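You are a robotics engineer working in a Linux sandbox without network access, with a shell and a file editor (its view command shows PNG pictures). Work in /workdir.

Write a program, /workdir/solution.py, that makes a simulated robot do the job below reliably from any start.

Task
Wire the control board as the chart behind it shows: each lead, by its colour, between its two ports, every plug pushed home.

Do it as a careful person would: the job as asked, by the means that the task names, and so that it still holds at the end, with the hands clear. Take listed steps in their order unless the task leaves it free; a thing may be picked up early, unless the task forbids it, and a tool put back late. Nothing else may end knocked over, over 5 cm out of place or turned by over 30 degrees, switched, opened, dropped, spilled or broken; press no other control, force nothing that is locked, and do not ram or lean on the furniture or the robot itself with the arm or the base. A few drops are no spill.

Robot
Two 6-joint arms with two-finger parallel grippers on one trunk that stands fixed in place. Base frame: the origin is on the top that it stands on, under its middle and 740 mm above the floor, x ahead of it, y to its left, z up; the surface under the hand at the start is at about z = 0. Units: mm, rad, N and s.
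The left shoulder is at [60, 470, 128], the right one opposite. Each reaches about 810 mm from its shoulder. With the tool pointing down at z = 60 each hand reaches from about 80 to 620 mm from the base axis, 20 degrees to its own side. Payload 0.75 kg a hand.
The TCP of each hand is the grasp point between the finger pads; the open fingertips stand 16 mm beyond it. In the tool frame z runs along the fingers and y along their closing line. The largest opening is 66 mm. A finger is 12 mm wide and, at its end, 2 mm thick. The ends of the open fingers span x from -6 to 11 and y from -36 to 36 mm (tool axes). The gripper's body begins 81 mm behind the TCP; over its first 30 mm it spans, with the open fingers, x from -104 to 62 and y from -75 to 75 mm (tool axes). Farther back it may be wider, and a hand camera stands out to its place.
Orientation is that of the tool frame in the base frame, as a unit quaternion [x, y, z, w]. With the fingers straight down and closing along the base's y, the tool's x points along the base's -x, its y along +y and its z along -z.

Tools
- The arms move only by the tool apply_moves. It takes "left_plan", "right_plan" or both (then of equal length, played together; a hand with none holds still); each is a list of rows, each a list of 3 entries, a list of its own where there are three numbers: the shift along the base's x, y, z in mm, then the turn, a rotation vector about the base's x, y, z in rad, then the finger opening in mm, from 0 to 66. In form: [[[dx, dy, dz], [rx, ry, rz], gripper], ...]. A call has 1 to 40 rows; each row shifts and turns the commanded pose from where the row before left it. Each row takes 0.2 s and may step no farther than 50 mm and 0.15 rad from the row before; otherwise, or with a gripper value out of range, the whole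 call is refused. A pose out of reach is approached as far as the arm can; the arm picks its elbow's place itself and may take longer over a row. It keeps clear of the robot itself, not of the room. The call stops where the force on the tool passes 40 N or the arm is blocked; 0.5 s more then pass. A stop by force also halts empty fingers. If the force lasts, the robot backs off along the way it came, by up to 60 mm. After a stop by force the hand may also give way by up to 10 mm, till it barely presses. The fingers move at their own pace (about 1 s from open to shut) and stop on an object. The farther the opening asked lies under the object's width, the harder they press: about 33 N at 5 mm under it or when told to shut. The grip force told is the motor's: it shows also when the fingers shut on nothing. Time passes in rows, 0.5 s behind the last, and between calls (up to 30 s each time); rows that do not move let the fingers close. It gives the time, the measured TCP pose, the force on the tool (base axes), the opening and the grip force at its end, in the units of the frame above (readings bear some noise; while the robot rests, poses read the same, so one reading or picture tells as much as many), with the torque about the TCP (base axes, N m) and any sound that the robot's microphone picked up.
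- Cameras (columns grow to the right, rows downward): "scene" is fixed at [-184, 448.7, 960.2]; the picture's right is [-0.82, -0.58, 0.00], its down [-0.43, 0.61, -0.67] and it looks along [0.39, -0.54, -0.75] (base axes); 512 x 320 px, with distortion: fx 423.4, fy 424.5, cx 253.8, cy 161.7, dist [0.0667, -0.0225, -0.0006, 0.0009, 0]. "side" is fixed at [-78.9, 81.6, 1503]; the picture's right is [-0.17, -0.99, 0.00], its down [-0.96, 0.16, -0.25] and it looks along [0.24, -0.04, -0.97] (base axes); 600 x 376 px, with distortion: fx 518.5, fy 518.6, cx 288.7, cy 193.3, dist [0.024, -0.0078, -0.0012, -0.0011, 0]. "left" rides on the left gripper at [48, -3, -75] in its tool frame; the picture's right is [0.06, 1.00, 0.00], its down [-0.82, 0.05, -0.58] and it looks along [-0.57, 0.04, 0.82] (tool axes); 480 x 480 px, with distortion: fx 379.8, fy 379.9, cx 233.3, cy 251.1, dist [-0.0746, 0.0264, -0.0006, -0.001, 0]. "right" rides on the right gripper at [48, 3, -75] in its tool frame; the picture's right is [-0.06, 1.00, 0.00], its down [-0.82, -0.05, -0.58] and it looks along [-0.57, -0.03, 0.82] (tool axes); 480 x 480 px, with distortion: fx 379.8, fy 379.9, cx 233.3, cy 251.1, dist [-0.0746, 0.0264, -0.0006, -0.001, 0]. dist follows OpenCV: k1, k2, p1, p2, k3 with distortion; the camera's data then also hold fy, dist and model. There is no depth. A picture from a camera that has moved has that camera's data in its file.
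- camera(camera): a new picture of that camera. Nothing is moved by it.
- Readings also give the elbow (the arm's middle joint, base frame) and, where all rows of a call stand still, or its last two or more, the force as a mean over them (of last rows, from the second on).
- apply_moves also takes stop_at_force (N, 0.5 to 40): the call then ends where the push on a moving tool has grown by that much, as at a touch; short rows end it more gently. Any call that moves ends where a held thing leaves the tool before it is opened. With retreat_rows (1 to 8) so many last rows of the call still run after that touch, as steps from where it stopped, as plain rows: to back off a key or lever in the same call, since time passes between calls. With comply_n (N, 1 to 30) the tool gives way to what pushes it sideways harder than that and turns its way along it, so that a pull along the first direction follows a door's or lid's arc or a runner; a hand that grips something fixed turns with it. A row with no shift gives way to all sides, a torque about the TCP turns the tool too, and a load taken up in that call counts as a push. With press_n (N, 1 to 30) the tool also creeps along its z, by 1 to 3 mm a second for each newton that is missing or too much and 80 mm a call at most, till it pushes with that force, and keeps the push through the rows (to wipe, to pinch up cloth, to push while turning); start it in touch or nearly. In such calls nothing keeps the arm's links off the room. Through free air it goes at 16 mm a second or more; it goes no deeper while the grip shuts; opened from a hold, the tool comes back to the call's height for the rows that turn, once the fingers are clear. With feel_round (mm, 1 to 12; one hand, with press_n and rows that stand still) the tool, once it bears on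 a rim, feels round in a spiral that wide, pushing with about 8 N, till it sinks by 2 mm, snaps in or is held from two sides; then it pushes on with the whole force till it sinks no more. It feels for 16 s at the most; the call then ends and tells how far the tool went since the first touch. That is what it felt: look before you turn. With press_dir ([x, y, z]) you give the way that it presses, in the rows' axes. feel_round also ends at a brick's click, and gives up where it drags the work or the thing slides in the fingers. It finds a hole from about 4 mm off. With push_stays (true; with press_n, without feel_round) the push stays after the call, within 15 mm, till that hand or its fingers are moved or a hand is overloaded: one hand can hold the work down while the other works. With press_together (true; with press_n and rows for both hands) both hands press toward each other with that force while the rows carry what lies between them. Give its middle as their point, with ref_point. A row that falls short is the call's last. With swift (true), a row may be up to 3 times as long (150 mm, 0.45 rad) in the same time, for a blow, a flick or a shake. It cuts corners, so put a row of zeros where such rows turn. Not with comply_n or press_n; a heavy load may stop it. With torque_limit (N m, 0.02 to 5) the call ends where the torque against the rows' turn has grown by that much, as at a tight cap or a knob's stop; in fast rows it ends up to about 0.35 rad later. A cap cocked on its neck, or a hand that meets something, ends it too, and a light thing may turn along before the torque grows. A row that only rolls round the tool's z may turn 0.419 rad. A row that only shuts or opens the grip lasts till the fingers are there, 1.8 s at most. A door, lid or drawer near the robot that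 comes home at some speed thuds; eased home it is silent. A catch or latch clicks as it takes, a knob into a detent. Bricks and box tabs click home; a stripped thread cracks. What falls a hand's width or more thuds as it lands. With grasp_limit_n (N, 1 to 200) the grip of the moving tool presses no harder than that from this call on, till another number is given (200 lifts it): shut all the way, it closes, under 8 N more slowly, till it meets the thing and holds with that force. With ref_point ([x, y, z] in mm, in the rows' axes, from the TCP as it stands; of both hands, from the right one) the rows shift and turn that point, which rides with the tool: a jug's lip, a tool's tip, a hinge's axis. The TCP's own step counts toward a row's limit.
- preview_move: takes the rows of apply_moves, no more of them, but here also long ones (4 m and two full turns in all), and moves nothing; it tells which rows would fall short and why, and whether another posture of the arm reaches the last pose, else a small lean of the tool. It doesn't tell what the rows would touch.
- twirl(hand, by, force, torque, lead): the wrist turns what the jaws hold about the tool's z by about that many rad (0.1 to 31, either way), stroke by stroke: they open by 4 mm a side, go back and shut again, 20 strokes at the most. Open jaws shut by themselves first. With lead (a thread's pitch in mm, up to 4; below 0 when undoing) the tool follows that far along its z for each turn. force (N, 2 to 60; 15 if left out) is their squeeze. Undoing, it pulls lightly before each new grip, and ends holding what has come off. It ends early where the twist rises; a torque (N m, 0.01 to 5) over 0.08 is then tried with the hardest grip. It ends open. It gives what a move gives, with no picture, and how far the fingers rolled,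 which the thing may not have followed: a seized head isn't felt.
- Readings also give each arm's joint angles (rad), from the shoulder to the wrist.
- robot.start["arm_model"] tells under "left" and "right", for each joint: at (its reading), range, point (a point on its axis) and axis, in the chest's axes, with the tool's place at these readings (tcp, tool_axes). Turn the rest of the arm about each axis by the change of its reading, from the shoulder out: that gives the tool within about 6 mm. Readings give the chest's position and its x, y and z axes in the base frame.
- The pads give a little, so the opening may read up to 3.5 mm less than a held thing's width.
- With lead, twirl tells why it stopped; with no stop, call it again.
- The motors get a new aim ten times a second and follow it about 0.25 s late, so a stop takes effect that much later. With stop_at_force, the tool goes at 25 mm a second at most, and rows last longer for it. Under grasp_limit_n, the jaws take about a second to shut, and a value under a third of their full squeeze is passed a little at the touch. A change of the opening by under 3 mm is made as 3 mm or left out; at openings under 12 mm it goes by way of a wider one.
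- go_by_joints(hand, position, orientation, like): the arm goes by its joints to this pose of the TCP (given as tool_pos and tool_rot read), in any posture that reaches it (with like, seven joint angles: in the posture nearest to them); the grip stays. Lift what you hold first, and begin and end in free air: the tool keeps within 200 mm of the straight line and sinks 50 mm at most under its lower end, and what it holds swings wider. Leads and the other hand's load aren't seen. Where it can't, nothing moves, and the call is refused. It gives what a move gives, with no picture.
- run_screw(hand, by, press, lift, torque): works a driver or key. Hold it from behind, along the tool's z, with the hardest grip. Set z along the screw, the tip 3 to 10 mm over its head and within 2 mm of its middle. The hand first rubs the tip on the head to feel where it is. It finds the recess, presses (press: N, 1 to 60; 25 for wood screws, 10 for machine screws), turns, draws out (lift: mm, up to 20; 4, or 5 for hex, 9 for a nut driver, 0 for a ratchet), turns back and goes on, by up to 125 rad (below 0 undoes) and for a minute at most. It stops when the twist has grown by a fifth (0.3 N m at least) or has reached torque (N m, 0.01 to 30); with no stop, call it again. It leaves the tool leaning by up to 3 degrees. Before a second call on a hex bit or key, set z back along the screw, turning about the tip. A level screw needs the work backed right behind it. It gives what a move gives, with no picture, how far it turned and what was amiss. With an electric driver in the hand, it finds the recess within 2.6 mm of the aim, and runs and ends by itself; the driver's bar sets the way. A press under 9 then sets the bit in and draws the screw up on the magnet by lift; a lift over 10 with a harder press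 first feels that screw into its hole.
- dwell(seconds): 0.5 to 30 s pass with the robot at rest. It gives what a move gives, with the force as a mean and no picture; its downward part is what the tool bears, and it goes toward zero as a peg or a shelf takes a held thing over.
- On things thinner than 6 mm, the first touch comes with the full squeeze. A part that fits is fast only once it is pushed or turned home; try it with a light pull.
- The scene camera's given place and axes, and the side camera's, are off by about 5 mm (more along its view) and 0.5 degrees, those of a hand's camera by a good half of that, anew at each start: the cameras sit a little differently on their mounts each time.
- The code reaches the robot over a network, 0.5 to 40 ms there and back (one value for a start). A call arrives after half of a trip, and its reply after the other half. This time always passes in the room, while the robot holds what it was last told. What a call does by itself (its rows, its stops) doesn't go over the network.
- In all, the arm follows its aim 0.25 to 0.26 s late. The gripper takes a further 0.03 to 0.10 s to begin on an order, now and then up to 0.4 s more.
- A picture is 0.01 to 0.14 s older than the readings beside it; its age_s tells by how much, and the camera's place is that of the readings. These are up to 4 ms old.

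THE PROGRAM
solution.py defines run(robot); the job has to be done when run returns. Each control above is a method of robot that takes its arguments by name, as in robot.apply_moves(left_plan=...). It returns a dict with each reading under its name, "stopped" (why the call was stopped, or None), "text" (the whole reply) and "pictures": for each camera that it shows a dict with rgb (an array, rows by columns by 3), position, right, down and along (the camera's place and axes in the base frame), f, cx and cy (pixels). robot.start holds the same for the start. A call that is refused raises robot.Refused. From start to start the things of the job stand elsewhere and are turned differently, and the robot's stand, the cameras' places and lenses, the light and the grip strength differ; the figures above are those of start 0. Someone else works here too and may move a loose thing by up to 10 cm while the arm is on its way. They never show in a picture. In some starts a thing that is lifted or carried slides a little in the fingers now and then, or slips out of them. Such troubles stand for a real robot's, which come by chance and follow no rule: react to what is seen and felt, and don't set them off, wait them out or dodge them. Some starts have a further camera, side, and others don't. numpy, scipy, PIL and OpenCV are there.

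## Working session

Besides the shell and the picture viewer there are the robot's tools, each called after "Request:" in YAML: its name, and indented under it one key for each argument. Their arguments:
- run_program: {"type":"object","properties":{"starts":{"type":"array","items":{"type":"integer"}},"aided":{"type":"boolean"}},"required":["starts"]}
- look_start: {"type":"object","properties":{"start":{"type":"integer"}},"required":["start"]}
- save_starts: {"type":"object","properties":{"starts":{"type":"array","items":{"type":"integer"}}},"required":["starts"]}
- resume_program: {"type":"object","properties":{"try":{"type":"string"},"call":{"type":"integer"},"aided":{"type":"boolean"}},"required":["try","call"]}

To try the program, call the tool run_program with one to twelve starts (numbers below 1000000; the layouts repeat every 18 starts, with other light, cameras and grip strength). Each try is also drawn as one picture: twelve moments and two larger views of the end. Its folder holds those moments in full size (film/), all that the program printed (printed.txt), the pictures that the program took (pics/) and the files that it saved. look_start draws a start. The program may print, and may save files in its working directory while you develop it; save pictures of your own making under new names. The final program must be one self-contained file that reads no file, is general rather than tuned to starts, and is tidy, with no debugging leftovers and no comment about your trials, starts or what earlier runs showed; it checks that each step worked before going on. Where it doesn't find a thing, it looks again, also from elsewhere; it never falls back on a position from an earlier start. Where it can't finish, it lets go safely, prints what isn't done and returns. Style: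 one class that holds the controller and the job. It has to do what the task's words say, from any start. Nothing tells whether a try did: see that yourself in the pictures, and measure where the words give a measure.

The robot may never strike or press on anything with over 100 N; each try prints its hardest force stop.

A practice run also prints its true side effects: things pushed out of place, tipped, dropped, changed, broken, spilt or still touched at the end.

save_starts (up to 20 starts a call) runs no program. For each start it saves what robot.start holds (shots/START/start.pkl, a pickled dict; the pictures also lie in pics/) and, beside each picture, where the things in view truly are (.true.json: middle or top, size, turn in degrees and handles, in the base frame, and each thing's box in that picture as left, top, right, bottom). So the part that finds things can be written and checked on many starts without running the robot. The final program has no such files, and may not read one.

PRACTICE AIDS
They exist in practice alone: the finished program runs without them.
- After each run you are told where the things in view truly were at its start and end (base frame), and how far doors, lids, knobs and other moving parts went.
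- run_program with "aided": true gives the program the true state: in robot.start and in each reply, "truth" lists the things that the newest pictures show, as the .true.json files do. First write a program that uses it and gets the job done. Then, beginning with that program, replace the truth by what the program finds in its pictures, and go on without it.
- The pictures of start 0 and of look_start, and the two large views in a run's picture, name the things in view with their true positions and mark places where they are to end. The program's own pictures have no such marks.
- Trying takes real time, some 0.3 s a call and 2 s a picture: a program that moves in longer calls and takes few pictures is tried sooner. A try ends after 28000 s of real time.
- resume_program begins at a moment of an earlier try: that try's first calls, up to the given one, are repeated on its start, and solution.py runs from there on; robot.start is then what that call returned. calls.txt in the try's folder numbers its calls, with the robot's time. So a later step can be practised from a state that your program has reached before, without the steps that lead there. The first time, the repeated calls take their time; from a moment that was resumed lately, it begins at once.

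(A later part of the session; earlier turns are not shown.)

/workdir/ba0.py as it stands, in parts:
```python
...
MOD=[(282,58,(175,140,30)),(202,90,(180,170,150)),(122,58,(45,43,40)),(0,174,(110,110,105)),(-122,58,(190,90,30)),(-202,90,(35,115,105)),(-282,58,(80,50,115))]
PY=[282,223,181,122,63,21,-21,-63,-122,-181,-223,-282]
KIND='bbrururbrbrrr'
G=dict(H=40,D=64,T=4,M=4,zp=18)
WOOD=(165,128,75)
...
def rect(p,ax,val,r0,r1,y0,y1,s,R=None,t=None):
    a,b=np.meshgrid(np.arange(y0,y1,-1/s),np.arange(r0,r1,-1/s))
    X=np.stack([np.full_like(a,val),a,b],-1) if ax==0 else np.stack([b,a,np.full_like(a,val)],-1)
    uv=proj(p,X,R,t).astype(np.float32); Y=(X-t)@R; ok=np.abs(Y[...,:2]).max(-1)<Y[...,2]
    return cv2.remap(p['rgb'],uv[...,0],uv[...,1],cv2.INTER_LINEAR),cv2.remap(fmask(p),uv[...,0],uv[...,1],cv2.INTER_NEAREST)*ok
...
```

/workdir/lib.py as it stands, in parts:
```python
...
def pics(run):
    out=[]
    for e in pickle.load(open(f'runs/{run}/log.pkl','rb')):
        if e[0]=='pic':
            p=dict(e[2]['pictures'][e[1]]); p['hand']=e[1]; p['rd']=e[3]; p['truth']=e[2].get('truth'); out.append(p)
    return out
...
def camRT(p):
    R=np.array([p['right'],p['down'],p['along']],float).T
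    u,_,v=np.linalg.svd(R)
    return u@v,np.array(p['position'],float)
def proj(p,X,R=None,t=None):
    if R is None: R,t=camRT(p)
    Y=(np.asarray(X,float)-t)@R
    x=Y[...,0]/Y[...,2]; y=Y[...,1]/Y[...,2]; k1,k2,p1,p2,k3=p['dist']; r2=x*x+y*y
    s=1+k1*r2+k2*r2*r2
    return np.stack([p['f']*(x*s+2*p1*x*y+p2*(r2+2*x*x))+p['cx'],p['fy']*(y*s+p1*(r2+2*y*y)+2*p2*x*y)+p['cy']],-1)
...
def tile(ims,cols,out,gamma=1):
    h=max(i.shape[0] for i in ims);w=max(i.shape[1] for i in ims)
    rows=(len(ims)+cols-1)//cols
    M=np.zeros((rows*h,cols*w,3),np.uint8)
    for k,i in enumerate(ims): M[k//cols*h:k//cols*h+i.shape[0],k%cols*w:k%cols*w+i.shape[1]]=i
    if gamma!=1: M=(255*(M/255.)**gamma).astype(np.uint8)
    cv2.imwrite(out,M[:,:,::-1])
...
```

```bash
cd /workdir; python3 - <<'E'
from ba0 import *
P=[p for p in pics('003_start0') if p['rd'][p['hand']+'_gripper_width']>60]
P0=pics('003_start0')
# point = (kind,y): p port, b bottom front, t top front, k top back
obs={1:[('p',-223,214.5,300.5),('p',-181,314.5,291.5),('b',-247,165,281.5),('b',-157,355,265),('t',-247,156,348),('t',-157,385,331),('k',-247,179,434),('k',-157,363,417),('b',-253,147,282),('t',-253,137,348),('k',-253,163,436)],
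10:[('p',-122,157.5,273.5),('p',-63,289.5,264),('b',-151,103,247),('b',-93,219,239.5),('t',-151,92,326),('t',-93,226,317),('k',-151,133,366),('k',-93,231,360),('b',-87,236,238),('k',-87,247,359)],
17:[('p',21,90.5,304.5),('p',63,188,297.5),('p',122,327.5,286),('b',87,241,271),('b',93,257,270),('t',93,262,332),('t',151,410,321),('k',93,269,423),('k',151,384,413),('k',87,251,426),('b',151,376,261)],
37:[('p',223,145,309),('p',282,278,317.5),('b',253,215,290),('b',311,330,297),('t',253,212,352),('t',311,348,360),('k',253,206,440),('k',311,321,444),('b',247,200,289),('k',247,189,439)]}
def res(x):
    H,D,T,zp=x[:4]; r=[]
    for n,(i,o) in enumerate(obs.items()):
        R0,t0=camRT(P0[i]); v=x[4+6*n:10+6*n]; R=Rot.from_rotvec(v[:3]).as_matrix()@R0; t=t0-[420,-186,0]+v[3:]
        X=[{'p':(0,y,zp),'b':(0,y,T),'t':(0,y,H),'k':(D,y,H)}[k] for k,y,_,_ in o]
        r+=list((proj(P0[i],X,R,t)-np.array([a[2:] for a in o])).ravel())+list(v[:3]/.1)+list(v[3:]/15)
    return np.r_[r,(T-4)*10]
o=least_squares(res,np.r_[40,64,4,18,np.zeros(24)]); print(o.x[:4],np.round(o.x[4:].reshape(4,6)*[57,57,57,1,1,1],1),np.round(o.fun,1))
E
```

```text
[43.96550574 62.78621834  3.99961682 20.50464393] [[ 3.3 -0.5  0.3 -0.1  0.1 -0.8]
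 [ 2.7  1.3 -0.2 -2.9  2.5  1.6]
 [ 2.9  1.2 -0.1  0.7  4.4  1.7]
 [-0.3  3.7  1.4  4.9  4.   6.1]] [ 1.   0.6 -1.9  1.8 -2.  -0.7 -0.1  0.7 -2.4  0.   2.3 -2.7 -1.9  0.1
 -0.9  0.4  3.1 -0.2  0.9  1.2  1.7 -1.   0.6 -0.1  0.  -0.   0.  -0.1
  2.3  0.  -0.5 -0.1 -0.3  1.   2.8 -0.6 -1.3  0.  -1.   0.1 -0.5  0.
  2.8 -0.3 -1.7 -0.1 -2.6 -0.1  0.5  0.2 -0.  -0.2  0.2  0.1  1.9 -0.
  0.2  0.2 -3.2  1.5  0.5 -0.4 -2.7 -0.3  1.3  0.5  2.4 -0.9 -3.8  0.9
  0.4  0.4  1.7 -1.2  0.7 -0.7  0.5  0.2 -0.   0.   0.3  0.1  0.8 -0.
 -1.9 -0.7 -1.1  0.5  0.3  0.5 -1.9  0.3  3.2 -0.8 -2.  -0.3 -2.  -0.2
  1.6  0.7  2.9  0.1 -0.1  0.6  0.3  0.3  0.3  0.4 -0. ]
```

```bash
cd /workdir; sed -i "s/G=dict(H=40,D=64,T=4,M=4,zp=18)/G=dict(H=44,D=63,T=4,M=4,zp=20)/" ba0.py; python3 ba0.py | awk 'NR%3==0'; python3 - <<'E'
from ba0 import *
out=pickle.load(open('ba0.pkl','rb'))
F=[];T=[]
for run in out:
    P=[p for p in pics(run) if p['rd'][p['hand']+'_gripper_width']>60]
    for i,R,t in out[run]:
        a,m=rect(P[i],0,0,48,0,330,-330,3,R,t); a=a.astype(np.float32); m=m*(np.abs(np.arange(330,-330,-1/3)-t[1])<80)[None]; a[m==0]=np.nan; F.append(a)
        a,m=rect(P[i],2,44,70,-2,330,-330,3,R,t); a=a.astype(np.float32); m=m*(np.abs(np.arange(330,-330,-1/3)-t[1])<80)[None]; a[m==0]=np.nan; T.append(a)
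M=np.nan_to_num(np.vstack([np.nanmedian(T,0),np.nanmedian(F,0)])).astype(np.uint8)
tile([M],1,'v/a.png',.7)
E
```

```text
2 0.64 0.98 [26. 11. 13.] [ 0.1  8.  -3.6]
5 0.72 0.45 [-0.  8. -1.] [ 2.1 -0.5 -1.3]
8 0.71 0.41 [5. 0. 1.] [3.7 1.2 0.4]
11 0.74 0.61 [1. 2. 1.] [2.9 1.6 0.1]
14 0.65 0.52 [52.  7. 20.] [ 1.9 19.3 -1.1]
17 0.59 0.11 [3. 6. 1.] [ 2.9  1.6 -0.4]
20 0.8 0.36 [ 9. -3.  4.] [4.1 3.2 1.3]
23 0.8 0.16 [ 1. 10.  6.] [ 1.3  2.  -0.8]
26 low 0.4463938
29 0.69 0.46 [-2.  0.  3.] [0.5 1.3 2.5]
32 0.76 0.03 [-1.  4.  4.] [-0.3  2.   1.2]
35 0.76 0.52 [7. 8. 2.] [-1.6  4.3  0.9]
38 0.7 1.04 [ 4. 14.  3.] [-1.3  3.9 -0.4]
1 0.55 0.48 [19. 21. -3.] [-2.4  6.6  3. ]
4 0.7 0.48 [-2. 21.  1.] [-3.1  0.4  2. ]
7 0.7 0.45 [ 0. 16.  0.] [-2.5  0.8  3. ]
10 0.69 1.49 [ 3. 18.  3.] [-2.3  2.4  3.4]
13 0.61 0.49 [10. 12. -3.] [-1.1  3.3  3.9]
16 0.67 0.05 [ 4. 20. -0.] [-2.   0.3  2.2]
19 0.73 0.38 [ 5. 18.  0.] [-1.9  0.8  2.7]
22 0.73 0.64 [ 1. 17.  2.] [-1.6  1.   3.3]
25 0.7 0.47 [-6. 19.  3.] [-1.5 -0.4 -0.2]
28 0.75 0.45 [-5. 15.  6.] [-1.3  0.5  0. ]
31 0.7 0.43 [-6. 15.  4.] [-0.9  0.2  0.5]
34 0.76 1.14 [-7. 21.  3.] [-2.1  1.3 -1.1]
37 0.75 0.38 [-8.  7.  3.] [ 1.1 -0.6  2. ]
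0 0.66 0.45 [ 38.  -3. -11.] [ 0.8  6.5 -4.9]
3 0.68 0.53 [32. -9. -1.] [ 3.3  8.  -3.8]
6 0.6 1.46 [ 9. -2.  0.] [ 0.9  2.7 -6.7]
9 0.71 0.67 [ 10. -14.  -2.] [ 1.8  3.5 -3.7]
12 0.72 0.43 [  9. -10.  -2.] [-0.   2.2 -5. ]
15 0.71 0.47 [  9. -10.  -2.] [ 0.5  1.7 -5.1]
18 0.62 0.53 [ 45. -16.  15.] [ 0.7 15.5 -5.5]
21 0.71 0.42 [  4. -17.   1.] [ 1.8  1.9 -3.8]
24 0.71 0.44 [-2. -8.  3.] [-0.6  2.   2.4]
27 0.73 0.5 [ -0. -10.   4.] [-0.4  3.7  3.3]
30 0.76 0.92 [  1. -13.   1.] [-0.9  2.4  4. ]
33 0.73 0.47 [-2. -9.  4.] [-1.   2.1  2.2]
36 0.79 0.4 [  7. -16.   4.] [0.8 3.2 3.3]
39 0.77 0.09 [  5. -12.   3.] [0.2 3.7 3. ]bash:  1261 Killed                     python3 - <<'E'
from ba0 import *
out=pickle.load(open('ba0.pkl','rb'))
F=[];T=[]
for run in out:
    P=[p for p in pics(run) if p['rd'][p['hand']+'_gripper_width']>60]
    for i,R,t in out[run]:
        a,m=rect(P[i],0,0,48,0,330,-330,3,R,t); a=a.astype(np.float32); m=m*(np.abs(np.arange(330,-330,-1/3)-t[1])<80)[None]; a[m==0]=np.nan; F.append(a)
        a,m=rect(P[i],2,44,70,-2,330,-330,3,R,t); a=a.astype(np.float32); m=m*(np.abs(np.arange(330,-330,-1/3)-t[1])<80)[None]; a[m==0]=np.nan; T.append(a)
M=np.nan_to_num(np.vstack([np.nanmedian(T,0),np.nanmedian(F,0)])).astype(np.uint8)
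tile([M],1,'v/a.png',.7)
E
```

View /workdir/v/a.png

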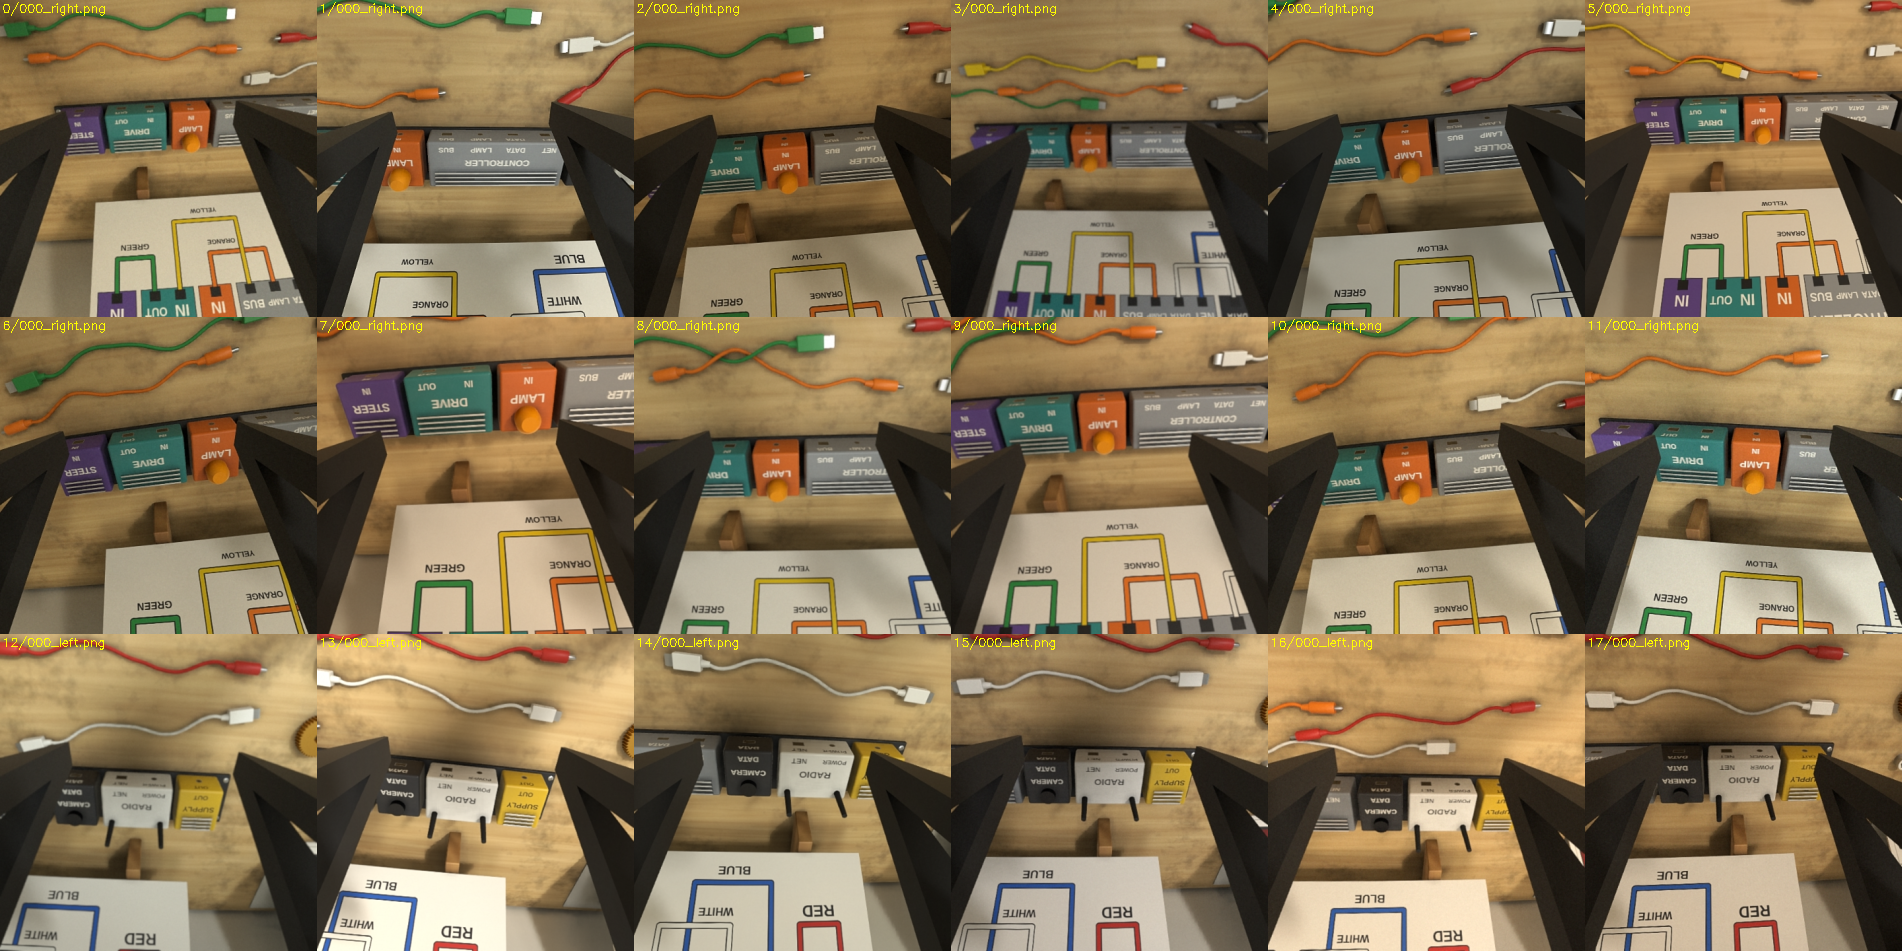

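```bash
cd /workdir; cat > ba1.py <<'E'
from ba0 import *
out=pickle.load(open('ba0.pkl','rb'))
V=[]
for run,by in (('003_start0',-186),('003_start3',-120),('003_start6',-150)):
    P=[p for p in pics(run) if p['rd'][p['hand']+'_gripper_width']>60]
    for i,R,t in out[run]:
        p=P[i]; R0,t0=camRT(p); V.append(dict(run=run,i=i,p=p,R=R,t=t,R0=R0,t0=t0-[420,by,0],ok=abs(t[0]-t0[0]+420)<14))
S=5; H=44
def mosaic():
    ys=np.arange(320,-320,-1/S); acc={}
    for name,ax,val,r0,r1 in (('top',2,H,66,-2),('front',0,0,46,2)):
        A=0;W=0
        for v in V:
            if not v['ok']: continue
            a,m=rect(v['p'],ax,val,r0,r1,320,-320,S,v['R'],v['t']); w=m*np.clip(1-np.abs(ys-v['t'][1])/110,0,1)[None].astype(np.float32)*(100/np.hypot(v['t'][0],v['t'][2]-30))**4*(v['run']!='003_start3')
            A=A+a*w[...,None]; W=W+w
        acc[name]=(A/(W[...,None]+1e-6)).astype(np.float32)
    return acc
def hp(g,s): 
    g=np.sqrt(g.mean(-1).astype(np.float32)); return cv2.GaussianBlur(g,(0,0),s*.25)-cv2.GaussianBlur(g,(0,0),s*2)
PATCH=[('front',y,20,9,7) for y in PY]+[('front',y,35,17,5) for y in PY]+[('top',y,9,17,5) for y in PY]+[('top',m[0],27,min(m[1]/2-5,44),6) for m in MOD]
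def match(v,M,rg):
    obs=[]
    for k,(name,y,r,hw,hh) in enumerate(PATCH):
        if abs(y-v['t'][1])>120: continue
        r0=66 if name=='top' else 46; ax,val=(2,H) if name=='top' else (0,0)
        a,m=rect(v['p'],ax,val,r+hh+rg+.01,r-hh-rg,y+hw+rg+.01,y-hw-rg,S,v['R'],v['t'])
        e=int(rg*S)
        if m[e:-e,e:-e].min()==0: continue
        j=int(round((r0-r-hh)*S)); i=int(round((320-y-hw)*S)); T=M[name][j:j+int(2*hh*S)+1,i:i+int(2*hw*S)+1]
        g=lambda x: np.sqrt(x.mean(-1).astype(np.float32))
        c=cv2.matchTemplate(g(a),g(T),cv2.TM_CCOEFF_NORMED); jj,ii=np.unravel_index(c.argmax(),c.shape)
        if c.max()<.55 or jj in(0,c.shape[0]-1) or ii in(0,c.shape[1]-1): continue
        f=lambda a,b,c_:(a-c_)/(2*(a-2*b+c_))
        dj=(jj+f(*c[jj-1:jj+2,ii])-e)/S; di=(ii+f(*c[jj,ii-1:ii+2])-e)/S
        X=np.array([r-dj,y-di,H]) if name=='top' else np.array([0,y-di,r-dj])
        obs.append((k,proj(v['p'],X,v['R'],v['t'])))
    return obs
X0=np.array([[r,y,H] if n=='top' else [0,y,r] for n,y,r,_,_ in PATCH],float)
def pnp(v,X):
    k=[o[0] for o in v['obs']]; u=np.array([o[1] for o in v['obs']])
    def res(x):
        R1=Rot.from_rotvec(x[:3]).as_matrix()@v['R']; t1=v['t']+x[3:]
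        return np.r_[(proj(v['p'],X[k],R1,t1)-u).ravel()/.5,Rot.from_matrix(R1@v['R0'].T).as_rotvec()/.06,(t1-v['t0'])/12]
    o=least_squares(res,np.zeros(6),loss='soft_l1',x_scale=[.01]*3+[1]*3); v['R']=Rot.from_rotvec(o.x[:3]).as_matrix()@v['R']; v['t']=v['t']+o.x[3:]; v['e']=np.sqrt(np.mean(o.fun[:-6]**2))*.5
if __name__=='__main__':
    for it,rg in enumerate((4,3,2,2,2)):
        M=mosaic()
        for v in V:
            v['obs']=match(v,M,rg)
            if len(v['obs'])>=4: pnp(v,X0); v['ok']=v['e']<1.5
            else: v['ok']=False
        print(it,sum(v['ok'] for v in V),np.median([v['e'] for v in V if v['ok']]))
    M=mosaic(); I=np.vstack([M['top'],M['front']]).astype(np.uint8)
    tile([I[:,:1650],I[:,1550:]],1,'v/a.png',.7)
    pickle.dump(([{k:x for k,x in v.items() if k!='p'} for v in V],M),open('ba1.pkl','wb'))
E
time python3 ba1.py
```

```text
0 89 0.6229976864072769
1 99 0.33826643968458353
2 99 0.3050703372539203
3 99 0.2877774124351441
4 99 0.2954844082091504
real	5m0.813s
user	4m42.872s
sys	0m24.946s
```

View /workdir/v/a.png

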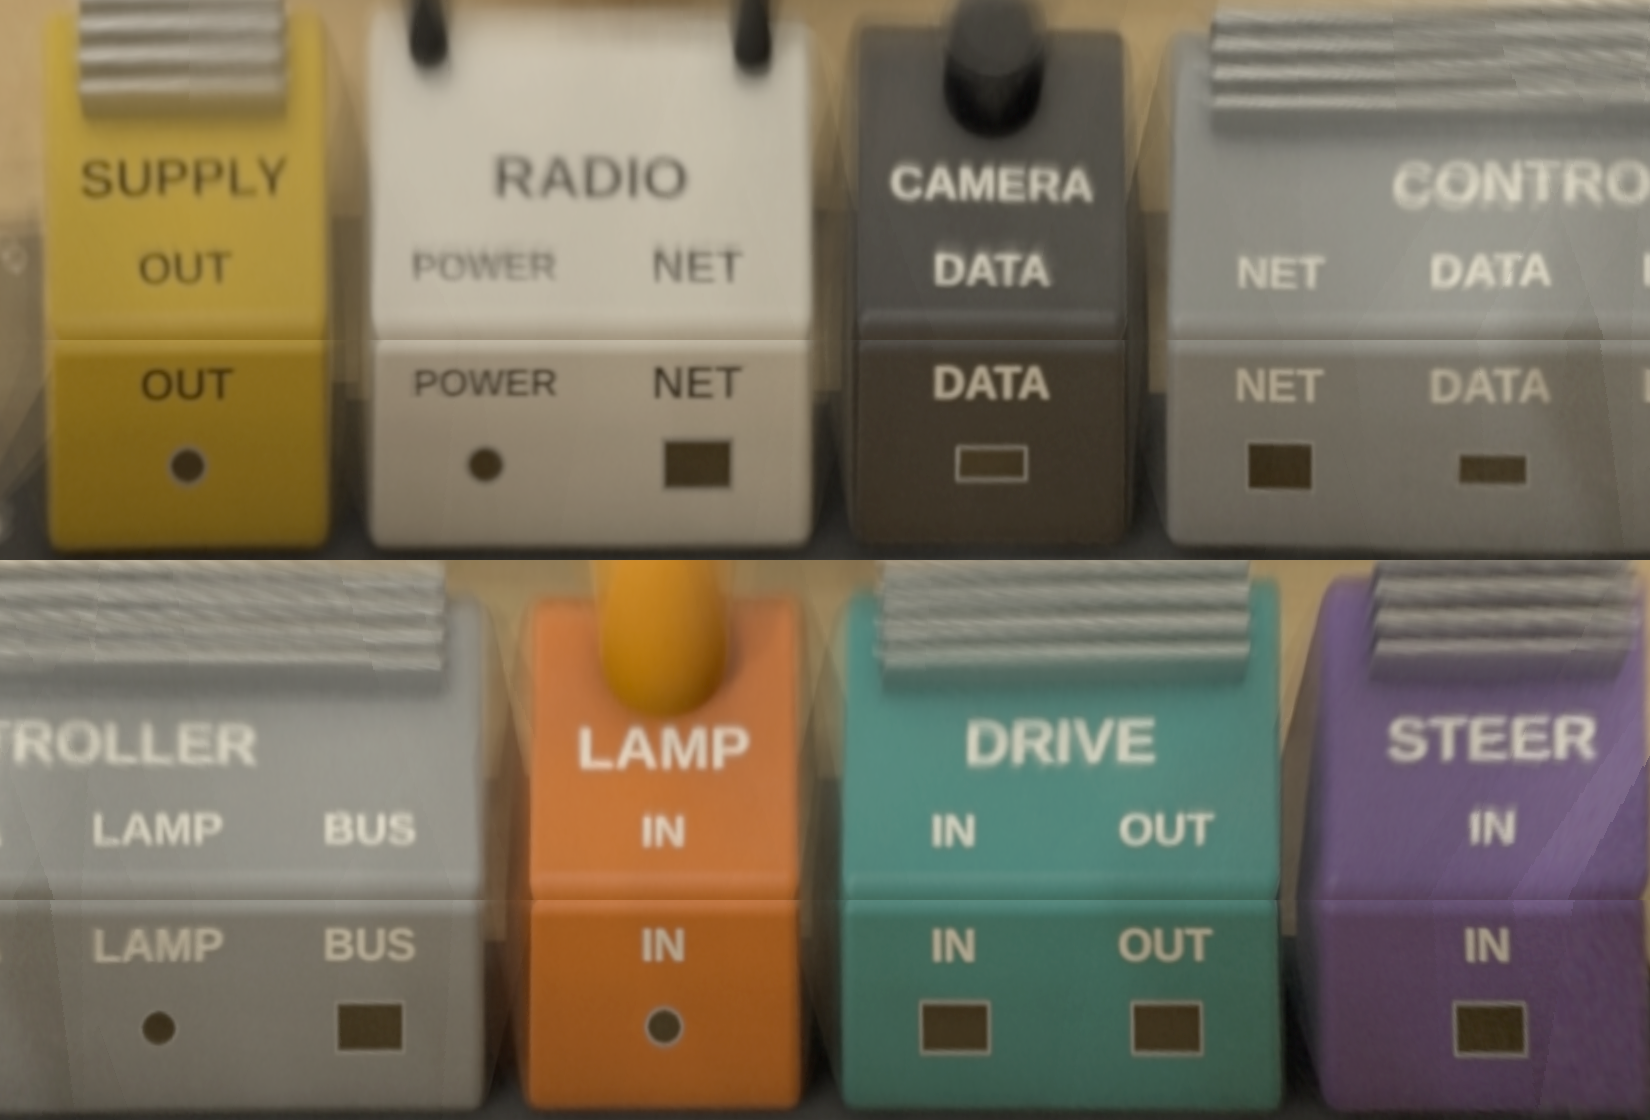

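```bash
cd /workdir; cat > ba2.py <<'E'
from ba0 import *
from scipy.sparse import lil_matrix
V,M=pickle.load(open('ba1.pkl','rb'))
PP={r:[p for p in pics(r) if p['rd'][p['hand']+'_gripper_width']>60] for r in set(v['run'] for v in V)}
for v in V: v['p']=PP[v['run']][v['i']]
LW=[19,29,18,23,18,24,26,18.5,9,9,19,9]; NW=[41,39,40,82,34,38,42]
KIND='bbrururbrbrrr'; KIND='bbrurubrbrrr'
PS={'b':(8,8),'r':(14.5,11),'u':(14.6,7.2)}
L=[('f',y,21,*PS[k]) for y,k in zip(PY,KIND)]+[('f',y,37,w,7) for y,w in zip(PY,LW)]+[('t',y,12,w,7) for y,w in zip(PY,LW)]+[('t',m[0],29.5,w,9) for m,w in zip(MOD,NW)]
H=44
def blob(p,R,t,l,S=3):
    n,y,r,w,h=l; ax,val=(2,H) if n=='t' else (0,0)
    for it in range(2):
        mx,my=(3,2)
        a,m=rect(p,ax,val,r+h/2+my,r-h/2-my-.01,y+w/2+mx,y-w/2-mx-.01,S,R,t)
        if m.min()==0: return None
        a=np.sqrt(a.astype(np.float32)); J,I=np.mgrid[:a.shape[0],:a.shape[1]]
        ring=(J<2)|(J>=a.shape[0]-2)|(I<3)|(I>=a.shape[1]-3); A=np.stack([J*0+1,J,I],-1).astype(np.float32)
        d=np.linalg.norm(a-A@np.linalg.lstsq(A[ring],a[ring],rcond=None)[0],axis=-1)
        top=np.percentile(d,95); W=np.clip(d/top-.3,0,.7)
        if top<1 or np.percentile(d[ring],90)>.45*top: 
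            if it: return None
        y=y+w/2+mx-(W*I).sum()/W.sum()/S if it else y+w/2+mx-(W*I).sum()/W.sum()/S
        r=r+h/2+my-(W*J).sum()/W.sum()/S
    return proj(p,[r,y,H] if n=='t' else [0,y,r],R,t)
V=[v for v in V if v['ok']]
for v in V:
    v['obs']=[(k,u) for k,l in enumerate(L) if abs(l[1]-v['t'][1])<130 for u in [blob(v['p'],v['R'],v['t'],l)] if u is not None]
V=[v for v in V if len(v['obs'])>=5]
print(len(V),np.mean([len(v['obs']) for v in V]))
nl=len(L)
def lm(x):
    X=np.array([[l[2],l[1],H] if l[0]=='t' else [0,l[1],l[2]] for l in L],float)
    X+=x[:3*nl].reshape(-1,3); return X
def res(x):
    X=lm(x); r=[]
    for n,v in enumerate(V):
        a=x[3*nl+6*n:3*nl+6*n+6]; R=Rot.from_rotvec(a[:3]).as_matrix()@v['R']
        r.append((proj(v['p'],X[[o[0] for o in v['obs']]],R,v['t']+a[3:])-np.array([o[1] for o in v['obs']])).ravel()/.2)
    d=x[:3*nl].reshape(-1,3); pr=d/3
    pr[:12]=d[:12]/[.02,.5,.02]; pr[12:24,0]=(d[12:24,0]-d[12:24,0].mean()*0)/.02; pr[24:,2]=(d[24:,2]-d[24:,2].mean())/.02
    return np.concatenate(r+[pr.ravel()])
x=np.zeros(3*nl+6*len(V)); m=len(res(x)); Sp=lil_matrix((m,len(x))); row=0
for n,v in enumerate(V):
    for k,u in v['obs']:
        Sp[row:row+2,3*k:3*k+3]=1; Sp[row:row+2,3*nl+6*n:3*nl+6*n+6]=1; row+=2
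for k in range(3*nl): Sp[row+k,k]=1
for k in range(24,nl): Sp[row+3*k+2,[3*j+2 for j in range(24,nl)]]=1
from scipy.optimize._numdiff import approx_derivative,group_columns
grp=group_columns(Sp)
for it in range(12):
    r=res(x); J=approx_derivative(res,x,method='2-point',abs_step=1e-6,sparsity=(Sp,grp)).toarray(); w=1/np.sqrt(1+(r/2)**2); w[row:]=1
    A=J*w[:,None]; x-=np.linalg.solve(A.T@A+1e-6*np.eye(len(x)),A.T@(r*w))
r=res(x); print('median px',np.median(np.abs(r[:row]))*.2, np.percentile(np.abs(r[:row]),95)*.2)
np.set_printoptions(suppress=True,linewidth=200); X=lm(x); print(np.round(X,2).T)
for n,v in enumerate(V):
    a=x[3*nl+6*n:3*nl+6*n+6]; v['R']=Rot.from_rotvec(a[:3]).as_matrix()@v['R']; v['t']=v['t']+a[3:]; v['p']={k:z for k,z in v['p'].items() if k!='rgb'}
pickle.dump((V,X,L),open('ba2.pkl','wb'))
E
time python3 ba2.py
```

```text
88 8.363636363636363
median px 0.07313597012864648 0.561712212096413
[[  -0.     -0.01    0.     -0.      0.01   -0.      0.      0.      0.      0.      0.      0.      0.      0.      0.      0.     -0.01   -0.      0.     -0.      0.     -0.01    0.     -0.
    10.57   10.61   10.63   10.44   10.5    10.43   10.34   10.29   10.31   10.16   10.21   10.14   28.58   28.48   28.44   28.45   28.29   28.43   28.43]
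 [ 281.89  222.82  180.79  121.87   62.96   20.84  -21.    -62.82 -121.6  -180.26 -221.79 -284.01  282.43  222.78  181.91  122.33   63.81   21.69  -21.73  -62.31 -121.44 -180.13 -221.32 -284.15
   282.58  222.83  182.02  122.46   63.82   21.35  -21.66  -62.25 -121.43 -180.11 -221.15 -284.19  283.81  202.64  121.79   -0.05 -122.4  -200.4  -282.34]
 [  21.     20.99   21.     21.     21.     21.     21.     21.     21.     21.01   21.     21.     37.3    37.29   37.31   37.02   37.11   36.93   36.88   36.83   36.89   36.88   37.05   36.95
    45.27   45.27   45.27   45.27   45.27   45.27   45.27   45.27   45.27   45.26   45.26   45.27   45.27   45.27   45.26   45.26   45.27   45.27   45.27]]
real	0m7.677s
user	0m8.740s
sys	0m0.399s
```

```bash
cd /workdir; cat > kin.py <<'E'
from lib import *
def chain(q,hand):
    """ideal arm: returns axes, points, R, tcp"""
    sg=1 if hand=='right' else -1
    q1,q2,q3,q4,q5,q6=q
    Rz=lambda a:Rot.from_euler('z',a).as_matrix(); Ry=lambda a:Rot.from_euler('y',a).as_matrix(); Rx=lambda a:Rot.from_euler('x',a).as_matrix()
    p=np.array([60,-470*sg,128.]); A=[];P=[]
    R=Rz(sg*q1); A.append(np.array([0,0,sg*1.]));P.append(p)
    A.append(R[:,1]);P.append(p); R=R@Ry(q2); p=p+R@[59.55,0,300]
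    A.append(R[:,1]);P.append(p); R=R@Ry(q3-np.pi/2); p=p+R@[300,0,0]
    A.append(sg*R[:,0]);P.append(p); R=R@Rx(sg*q4)
    A.append(R[:,1]);P.append(p); R=R@Ry(q5)
    A.append(sg*R[:,0]);P.append(p); R=R@Rx(sg*q6)
    tcp=p+R@[199.8,0,0]; Rt=np.c_[-R[:,2],R[:,1],R[:,0]]
    return np.array(A),np.array(P),Rt,tcp
def joints(rd,h): return np.delete(np.array(rd[h+'_joint angles']),2)
if __name__=='__main__':
    np.set_printoptions(suppress=True,linewidth=200)
    for p in pics('003_start0')[::3]:
        h=p['hand']; A,P,Rt,tcp=chain(joints(p['rd'],h),h); R,t=camRT(p); Rr=Rot.from_quat(p['rd'][h+'_tool_rot']).as_matrix()
        print(h,np.round(tcp-p['rd'][h+'_tool_pos'],1),np.round(Rot.from_matrix(Rt@Rr.T).as_rotvec(degrees=True),2),np.round(Rr.T@(t-p['rd'][h+'_tool_pos']),1),np.round(Rot.from_matrix(Rr.T@R).as_rotvec(degrees=True),2),np.round(Rt.T@(t-tcp),1))
E
python3 kin.py; python3 - <<'E'
from kin import *
np.set_printoptions(suppress=True,linewidth=200)
V,X,L=pickle.load(open('ba2.pkl','rb'))
for v in V:
    if v['run']!='003_start0': continue
    h=v['p']['hand']; tcp=np.array(v['p']['rd'][h+'_tool_pos']); R0,t0=camRT(v['p']); D=v['R']@R0.T
    print(v['i'],h[0],len(v['obs']),tcp,np.round(D@(tcp-t0)+v['t']+[420,-186,-1]-tcp,1),np.round(Rot.from_matrix(D).as_rotvec(degrees=True),2),joints(v['p']['rd'],h))
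E
```

```text
right [ 0.2 -0.4  0.2] [ 0.02 -0.02 -0.1 ] [ 47.6   2.2 -75.8] [-26.85 -28.52  90.19] [ 47.8   2.5 -75.6]
right [-0.3  0.2 -0.5] [-0.    0.08  0.12] [ 47.6   2.4 -75.6] [-26.86 -28.46  90.19] [ 47.2   2.4 -76. ]
right [-0.3 -0.2 -0.5] [0.01 0.17 0.15] [ 47.3   2.3 -75.9] [-26.9  -28.32  90.13] [ 47.1   2.7 -76.1]
right [ 0.1 -0.   0.1] [ 0.06 -0.04 -0.09] [ 47.6   2.4 -75.8] [-26.88 -28.58  90.21] [ 47.7   2.4 -75.8]
right [-0.3 -0.1  0.5] [0.07 0.03 0.14] [ 47.5   2.2 -76. ] [-26.89 -28.39  90.12] [ 47.2   2.5 -75.5]
right [-0.2  0.2 -0. ] [-0.02  0.1   0.14] [ 47.6   2.7 -76. ] [-26.72 -28.53  90.11] [ 47.5   2.6 -75.9]
right [ 0.1 -0.3 -0.2] [-0.03  0.06 -0.11] [ 47.8   2.5 -75.9] [-26.86 -28.49  90.18] [ 47.9   2.6 -76. ]
right [-0.2 -0.2 -0.5] [ 0.01  0.13 -0.02] [ 47.7   2.7 -75.9] [-26.87 -28.45  90.24] [ 47.8   2.9 -76.3]
right [ 0.1 -0.1  0.4] [-0.04  0.02  0.02] [ 47.9   2.6 -76.2] [-26.79 -28.55  90.15] [ 48.1   2.7 -75.8]
right [-0.2 -0.  -0.1] [0.02 0.03 0.03] [ 47.6   2.4 -76. ] [-26.84 -28.47  90.21] [ 47.4   2.5 -76.1]
left [-0.1 -0.2 -0.6] [ 0.02  0.02 -0.1 ] [ 47.   -3.2 -75.2] [-28.08 -26.39  83.58] [ 46.7  -3.2 -75.7]
left [-0.4 -0.4 -0.1] [-0.08  0.05 -0.12] [ 46.7  -3.3 -75.2] [-28.01 -26.44  83.56] [ 46.4  -3.1 -75.3]
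left [-0.  -0.   0.3] [-0.09  0.08 -0.12] [ 46.6  -3.1 -75.6] [-27.97 -26.39  83.56] [ 46.7  -3.3 -75.3]
left [ 0.3  0.4 -0.6] [ 0.09  0.06 -0.04] [ 46.6  -3.  -75.3] [-28.01 -26.43  83.51] [ 46.6  -3.6 -75.8]
left [-0.3  0.2 -0.3] [0.1  0.07 0.01] [ 46.8  -3.6 -75.5] [-28.09 -26.29  83.53] [ 46.5  -3.7 -75.6]
0 r 11 [ 298.8 -434.6  150.1] [ 4.2  9.6 -6.4] [ 3.17 -1.84  0.17] [ 0.143 -0.34   2.183  0.003  1.316  0.14 ]
1 r 7 [ 356.5 -405.2   65.9] [ 3.3  7.7 -5.2] [ 2.71 -1.79 -0.67] [ 0.213 -0.021  2.169  0.003  0.998  0.208]
2 r 8 [ 346.5 -427.8   57.1] [ 3.2  6.6 -2.6] [ 1.86 -1.56 -1.19] [ 0.197 -0.26   2.531 -0.169  0.466  0.326]
4 r 11 [ 295.6 -341.4  150.4] [ 2.   8.6 -6. ] [ 3.32 -0.76 -0.05] [ 0.506 -0.267  2.117 -0.009  1.281  0.506]
5 r 8 [ 357.9 -358.3   68.2] [ 2.8  8.  -4.8] [ 2.92 -1.25 -0.6 ] [ 0.361  0.016  2.114 -0.005  1.014  0.361]
6 r 7 [ 347.6 -332.    56.7] [ 0.   5.8 -3.3] [ 2.62  0.11 -0.19] [ 0.597 -0.127  2.402 -0.456  0.571  0.946]
7 r 7 [ 339.5 -339.6   98.2] [ 1.8 10.1 -4. ] [ 2.58 -1.09 -0.95] [ 0.431 -0.152  2.199  0.01   0.955 -0.031]
8 r 10 [ 296.8 -271.9  149.6] [ 1.9  8.2 -5.3] [ 3.32 -0.02  0.06] [ 0.7   -0.131  1.984 -0.005  1.286  0.696]
9 r 7 [ 358.2 -265.2   66.2] [ 2.   6.8 -4. ] [ 3.64 -0.22  0.04] [ 0.604  0.15   1.943 -0.005  1.058  0.604]
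10 r 7 [ 347.4 -275.9   54.8] [-0.7  5.9 -3.9] [ 2.46  0.53 -0.54] [ 0.764 -0.016  2.279 -0.511  0.644  1.14 ]
11 r 7 [ 339.  -266.6   91.7] [-0.2  6.7 -5.3] [ 2.69  0.19 -0.2 ] [ 0.768 -0.019  2.093 -0.293  0.958  1.147]
12 r 13 [ 297.  -172.3  149. ] [-0.1  7.6 -4. ] [3.19 0.56 0.2 ] [ 0.906  0.096  1.716 -0.014  1.325  0.913]
13 r 7 [ 360.1 -187.4   70.7] [-0.   5.8 -4.3] [ 4.17 -1.16  0.79] [ 0.759  0.278  1.74  -0.009  1.114  0.763]
15 r 10 [ 340.  -163.6  100.1] [-0.7  5.1 -4.6] [ 3.31 -0.13  0.3 ] [ 0.88   0.239  1.695 -0.11   1.183  1.319]
16 r 10 [ 298.4 -102.9  149.2] [ 0.2  8.6 -4.1] [ 2.89  0.79 -0.06] [ 1.     0.286  1.45  -0.01   1.407  1.009]
17 r 7 [ 360.4 -109.5   67.9] [ 0.9  7.9 -3.2] [ 3.11  0.31 -0.2 ] [ 0.88   0.464  1.452 -0.009  1.229  0.883]
18 r 5 [ 346.6 -116.3   47.6] [ 0.4  6.5 -4.2] [ 1.81  1.93 -1.05] [ 1.052  0.353  1.777 -0.497  0.885  1.346]
19 r 6 [339.5 -84.2  89.7] [-1.1  8.4 -2.6] [ 2.76  0.05 -0.27] [ 0.979  0.33   1.611 -0.099  0.986  0.377]
20 r 11 [299.8 -27.8 148.3] [ 0.3 10.5 -2.2] [ 2.3   1.3  -0.13] [ 1.08   0.534  1.065 -0.014  1.546  1.07 ]
21 r 7 [359.2 -22.4  65.3] [ 1.9  7.3 -3.3] [3.01 0.96 0.24] [ 0.986  0.735  0.99  -0.012  1.435  0.986]
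22 r 8 [345.  -28.4  40. ] [-1.2  6.8 -3.8] [ 1.97  1.78 -0.42] [ 1.145  0.597  1.386 -0.459  1.059  1.34 ]
23 r 10 [340.4 -15.5  99.8] [ 0.9  5.9 -2.8] [3.46 1.13 0.96] [ 1.037  0.66   1.011 -0.049  1.449  1.016]
32 l 8 [298.7  67.2 149.4] [-0.3  2.3 -3.8] [0.08 1.67 1.7 ] [ 1.044  0.396  1.283 -0.019  1.466  1.04 ]
33 l 7 [348.   66.2  69.5] [ 0.4  3.7 -2.8] [-0.29  1.7   2.  ] [ 0.958  0.548  1.306 -0.017  1.285  0.96 ]
34 l 7 [348.9  57.6  43. ] [ 0.5  8.1 -5.8] [-0.3   1.76  1.92] [ 1.112  0.517  1.518 -0.473  1.002  1.347]
35 l 7 [340.9  67.7  81. ] [-0.9  5.9 -4.4] [-0.41  1.64  1.83] [ 1.012  0.382  1.566 -0.154  0.976  0.511]
36 l 11 [300.9  19.  149.3] [ 0.4  3.8 -4. ] [-0.18  1.81  1.03] [ 1.087  0.572  0.993 -0.019  1.583  1.082]
37 l 7 [348.5  17.6  69.9] [ 1.1  3.3 -3. ] [0.11 1.81 2.07] [ 1.011  0.709  1.021 -0.017  1.412  1.011]
38 l 7 [348.2  20.4  40.7] [ 0.9  8.2 -6.2] [-0.31  1.91  1.6 ] [ 1.148  0.628  1.33  -0.457  1.089  1.335]
39 l 8 [341.8  10.3 100.8] [-0.6  4.  -2.9] [-0.12  2.14  1.5 ] [ 1.03   0.681  0.967 -0.024  1.47   0.504]
```

```bash
cd /workdir; cat > fitk.py <<'E'
from kin import *
from scipy.optimize import least_squares
np.set_printoptions(suppress=True,linewidth=220,precision=2)
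V,X,L=pickle.load(open('ba2.pkl','rb'))
def grav(A,P,Rt,tcp):
    pts=[(P[1]+P[2])/2,(P[2]+P[4])/2,P[4]+(tcp-P[4])*.4]; m=[.8,1.2,.9]; first=[1,2,4]
    tau=np.zeros(6)
    for c,mm,f in zip(pts,m,first):
        for j in range(6):
            if j<=f+(f>=2): tau[j]+=A[j]@np.cross((c-P[j])/1000,[0,0,-9.8*mm])
    return tau
for run,by in (('003_start0',-186),('003_start3',-105),('003_start6',-160)):
    allp=pics(run); VV=[v for v in V if v['run']==run]
    for v in VV:
        h=v['p']['hand']; q=joints(v['p']['rd'],h); v['k']=chain(q,h); v['tau']=grav(*v['k']); v['q']=q
        i=[n for n,p in enumerate(allp) if p['rd']['t']==v['p']['rd']['t']][0]; v['dir']=np.sign(q-joints(allp[i-1]['rd'],h))
    for use in ('t','tj','tjg','tjgb','tjgbs'):
        def pred(x,v):
            h=v['p']['hand']; y=x[5:][(0 if h=='right' else 24):][:24]; A,P,Rt,tcp=v['k']; R0,t0=camRT(v['p'])
            dq=y[6:12]*('j' in use)+y[12:18]*v['tau']*('g' in use)+y[18:24]*v['dir']*('b' in use)
            dq=np.radians(dq); w=dq@A+Rt@np.radians(y[3:6]); d=dq@np.cross(A,tcp-P)+Rt@y[:3]
            D=Rot.from_rotvec(w).as_matrix(); return D@R0,tcp+d+D@(t0-tcp),tcp-t0,R0
        def res(x,raw=False):
            B=Rot.from_euler('z',x[2],degrees=True).as_matrix(); r=[]
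            for v in VV:
                R,t,o,R0=pred(x,v); Rm=B@v['R']; tm=B@v['t']*(1+x[4]*.01*('s' in use))+[420+x[0],by+x[1],x[3]-1]
                o=R0.T@o*1.4
                r.append(np.r_[(tm+Rm@o-t-R@o)/.7,Rot.from_matrix(Rm@R.T).as_rotvec(degrees=True)/.25])
            if raw: return np.array(r)*np.r_[[.7]*3,[.25]*3]
            return np.r_[np.ravel(r),x[:5]/[30,30,5,.5,1],x[5:]/np.tile(np.r_[[5]*3,[3]*3,[1]*6,[.3]*6,[.3]*6],2)]
        o=least_squares(res,np.zeros(53),loss='soft_l1'); r=res(o.x,True)
        print(run,use,'rms',np.sqrt((r**2).mean(0)),'mad',1.48*np.median(np.abs(r),0))
    print(o.x[:5]); print(o.x[5:29]); print(o.x[29:])
E
python3 fitk.py
```

```text
003_start0 t rms [1.23 1.82 1.23 0.57 1.1  0.84] mad [0.89 2.29 1.31 0.52 0.96 0.52]
003_start0 tj rms [0.51 0.75 0.39 0.35 0.32 0.45] mad [0.37 0.71 0.29 0.24 0.17 0.31]
003_start0 tjg rms [0.5  0.76 0.38 0.35 0.32 0.45] mad [0.29 0.75 0.33 0.22 0.17 0.3 ]
003_start0 tjgb rms [0.47 0.79 0.38 0.35 0.31 0.42] mad [0.34 0.7  0.23 0.25 0.16 0.33]
003_start0 tjgbs rms [0.48 0.78 0.39 0.35 0.3  0.41] mad [0.3  0.76 0.21 0.26 0.16 0.33]
[0.81 0.78 0.36 0.16 0.19]
[-3.99  0.99  3.17 -0.   -0.21 -1.12 -0.21 -0.47  0.79  2.6  -2.32 -0.12 -0.   -0.01  0.04  0.1   0.16  0.    0.   -0.04 -0.01 -0.01 -0.02  0.08]
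[-0.13 -2.05 -0.59  0.05 -0.21 -0.57 -1.04 -0.63  0.89  1.87 -0.01  0.06  0.    0.02  0.12 -0.01 -0.01  0.    0.   -0.03 -0.01 -0.05  0.05 -0.1 ]
003_start3 t rms [1.2  1.96 1.09 0.73 0.71 0.82] mad [0.89 1.43 0.77 0.48 0.48 0.67]
003_start3 tj rms [0.65 1.4  0.57 0.62 0.34 0.74] mad [0.46 0.85 0.54 0.37 0.23 0.49]
003_start3 tjg rms [0.64 1.35 0.54 0.61 0.34 0.74] mad [0.45 0.78 0.56 0.35 0.25 0.51]
003_start3 tjgb rms [0.63 1.32 0.49 0.61 0.33 0.73] mad [0.56 0.69 0.44 0.31 0.22 0.61]
003_start3 tjgbs rms [0.66 1.14 0.49 0.61 0.33 0.73] mad [0.59 0.67 0.36 0.34 0.21 0.64]
[ -0.63 -38.51  -0.56   0.05   0.48]
[ 6.5  -0.99  1.55  0.24 -0.29 -1.3   0.28  0.59 -0.1  -2.    0.18 -0.13  0.   -0.05  0.04  0.11  0.04 -0.   -0.01  0.01 -0.04 -0.09 -0.01 -0.  ]
[ 2.36  1.83 -0.33 -0.33 -0.09  1.3   0.   -0.35 -0.21  1.34 -2.3  -0.13 -0.    0.01  0.18  0.02 -0.02 -0.    0.01 -0.01 -0.02 -0.04 -0.01  0.05]
003_start6 t rms [0.7  1.57 0.58 0.52 0.26 0.48] mad [0.64 1.82 0.61 0.33 0.26 0.43]
003_start6 tj rms [0.42 0.99 0.54 0.42 0.24 0.44] mad [0.42 0.58 0.36 0.31 0.23 0.35]
003_start6 tjg rms [0.41 0.92 0.5  0.4  0.24 0.44] mad [0.27 0.72 0.43 0.32 0.26 0.33]
003_start6 tjgb rms [0.32 0.91 0.49 0.41 0.24 0.42] mad [0.28 0.73 0.41 0.31 0.24 0.24]
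003_start6 tjgbs rms [0.35 0.7  0.52 0.39 0.26 0.42] mad [0.37 0.44 0.39 0.23 0.25 0.26]
[-4.18 22.28  0.16  0.07  0.61]
[-3.02  0.38  5.53 -0.23 -0.42  4.67  0.18  0.29  0.12  0.63  0.34  0.29 -0.   -0.04  0.07  0.02  0.1  -0.    0.03 -0.    0.03  0.01  0.04  0.13]
[ 4.17 -1.45  1.08 -0.05  0.33 -2.24 -0.4  -1.11  0.39  1.24 -0.08  0.2   0.    0.03  0.24  0.   -0.01  0.    0.02  0.    0.   -0.1  -0.01  0.06]
```

```bash
cd /workdir; cat >> kin.py <<'E'
def jac(q,h):
    A,P,Rt,tcp=chain(q,h); return np.vstack([np.cross(A,tcp-P).T,A.T])
def ik(q,h,p,R):
    q=q.copy()
    for _ in range(20):
        A,P,Rt,tcp=chain(q,h); q+=np.linalg.solve(jac(q,h),np.r_[p-tcp,Rot.from_matrix(R@Rt.T).as_rotvec()])
    return q
E
python3 - <<'E'
from kin import *
np.set_printoptions(suppress=True,linewidth=220,precision=2)
for run in ('003_start0','003_start3'):
  L=pickle.load(open(f'runs/{run}/log.pkl','rb')); prev={h:joints(L[0][1],h) for h in ('left','right')}; D=[]
  for e in L:
    if e[0]!='move': continue
    _,h,p,R,r=e; q=joints(r,h); qc=ik(q,h,p,R); J=jac(q,h); tau=J.T@np.r_[np.array(r[h+'_force'])/1000,r[h+'_torque']]
    if h=='right':
        D.append(np.r_[q-prev[h],qc-q,tau])
        if len(D)<14 and run[-1]=='0': print(np.sign(np.round((q-prev[h])/.02)),np.degrees(qc-q),tau)
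    prev[h]=q
  D=np.array(D)
  for j in range(6):
    k=np.polyfit(np.degrees(D[:,6+j]),D[:,12+j],1); print(j,k,np.std(np.polyval(k,np.degrees(D[:,6+j]))-D[:,12+j]).round(3),'up',np.degrees(np.percentile(D[D[:,j]>.03,6+j],[10,50,90])),'down',np.degrees(np.percentile(D[D[:,j]<-.03,6+j],[10,50,90])))
E
```

```text
[-1. -1.  1.  0. -1. -1.] [ 0.28 -0.46  0.43 -0.17 -0.97  0.45] [ 0.18 -0.05 -1.72  0.07 -0.94 -0.03]
[ 1.  1. -1.  0. -1.  1.] [ 0.35  1.41 -1.57 -0.17 -0.09  0.64] [ 0.21  0.77  2.38  0.1   1.26 -0.03]
[-1. -1.  1. -1. -1.  1.] [ 0.39 -0.18 -0.13 -1.53 -0.62  2.03] [ 0.01 -0.04 -1.45 -0.03 -0.68  0.02]
[ 0. -1. -1.  1.  1. -1.] [ 0.26 -0.12 -1.46 -0.21  0.45  0.44] [ 0.2   0.86  0.47  0.12 -0.26  0.02]
[ 1.  1. -1.  1.  1.  1.] [-0.18  1.41 -1.2   0.52  0.4  -0.18] [ 0.02  0.26  1.6  -0.02  0.76 -0.04]
[-1.  1.  0.  0. -1. -1.] [-0.67  1.33 -0.99  0.29 -0.47 -0.67] [-0.03  0.75  2.18 -0.07  1.16 -0.02]
[ 1. -1.  1. -1. -1.  1.] [ 0.08 -0.49 -0.01 -0.63 -0.8   0.68] [ 0.14 -0.11 -2.01 -0.18 -0.91  0.  ]
[-1. -1. -1.  1.  1. -1.] [-0.07  0.82 -1.24 -0.3   0.24  0.05] [0.3  0.54 1.72 0.14 0.7  0.02]
[ 1.  1. -1. -1.  1.  1.] [-0.    1.06 -1.17  0.29  0.26  0.23] [ 0.01  0.22  1.66 -0.01  0.79 -0.01]
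[-1.  1. -1.  0. -1. -1.] [-0.3   1.03 -1.17  0.29 -0.4  -0.3 ] [ 0.33  0.7   2.25  0.17  1.29 -0.  ]
[ 1. -1.  1. -1. -1.  1.] [-0.23 -0.85  0.14 -0.34 -0.8   0.09] [ 0.34  0.08 -1.5  -0.1  -0.8   0.  ]
[ 0.  0. -1.  1.  1.  0.] [-0.69 -0.29 -1.35  0.67  0.25 -0.42] [ 0.29  1.28  1.08  0.21 -0.07 -0.05]
[ 1.  1. -1.  1.  1. -1.] [-0.57  0.86 -1.24  0.8   0.64 -0.97] [-0.13  0.56  2.2  -0.07  1.08  0.02]
0 [0.01 0.19] 0.255 up [-0.41 -0.23  0.07] down [-0.7  -0.54 -0.09]
1 [0.16 0.37] 0.48 up [0.71 1.01 1.4 ] down [-1.62 -0.85 -0.18]
2 [-2.62 -1.82] 0.938 up [-0.52 -0.09  0.17] down [-1.48 -1.3  -1.17]
3 [ 0.04 -0.02] 0.108 up [-0.19  0.62  0.84] down [-0.99 -0.21  0.13]
4 [1.16 0.21] 1.0 up [0.24 0.39 0.63] down [-0.83 -0.42 -0.02]
5 [ 0.   -0.01] 0.023 up [-0.18  0.09  0.68] down [-0.91 -0.48  0.32]
0 [0.07 0.12] 0.228 up [-0.16  0.09  0.5 ] down [-0.47 -0.3   0.1 ]
1 [0.02 0.37] 0.452 up [1.   1.35 1.69] down [-1.15 -0.45  0.02]
2 [-1.65 -1.32] 1.05 up [-0.62 -0.19 -0.02] down [-2.37 -1.32 -0.97]
3 [ 0.02 -0.01] 0.11 up [-0.61  0.14  0.53] down [-1.77 -0.58 -0.21]
4 [1.08 0.08] 0.767 up [-0.21  0.31  0.97] down [-0.82 -0.3   0.26]
5 [ 0.01 -0.01] 0.024 up [0.06 0.5  1.6 ] down [-0.6  -0.07  0.43]
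```

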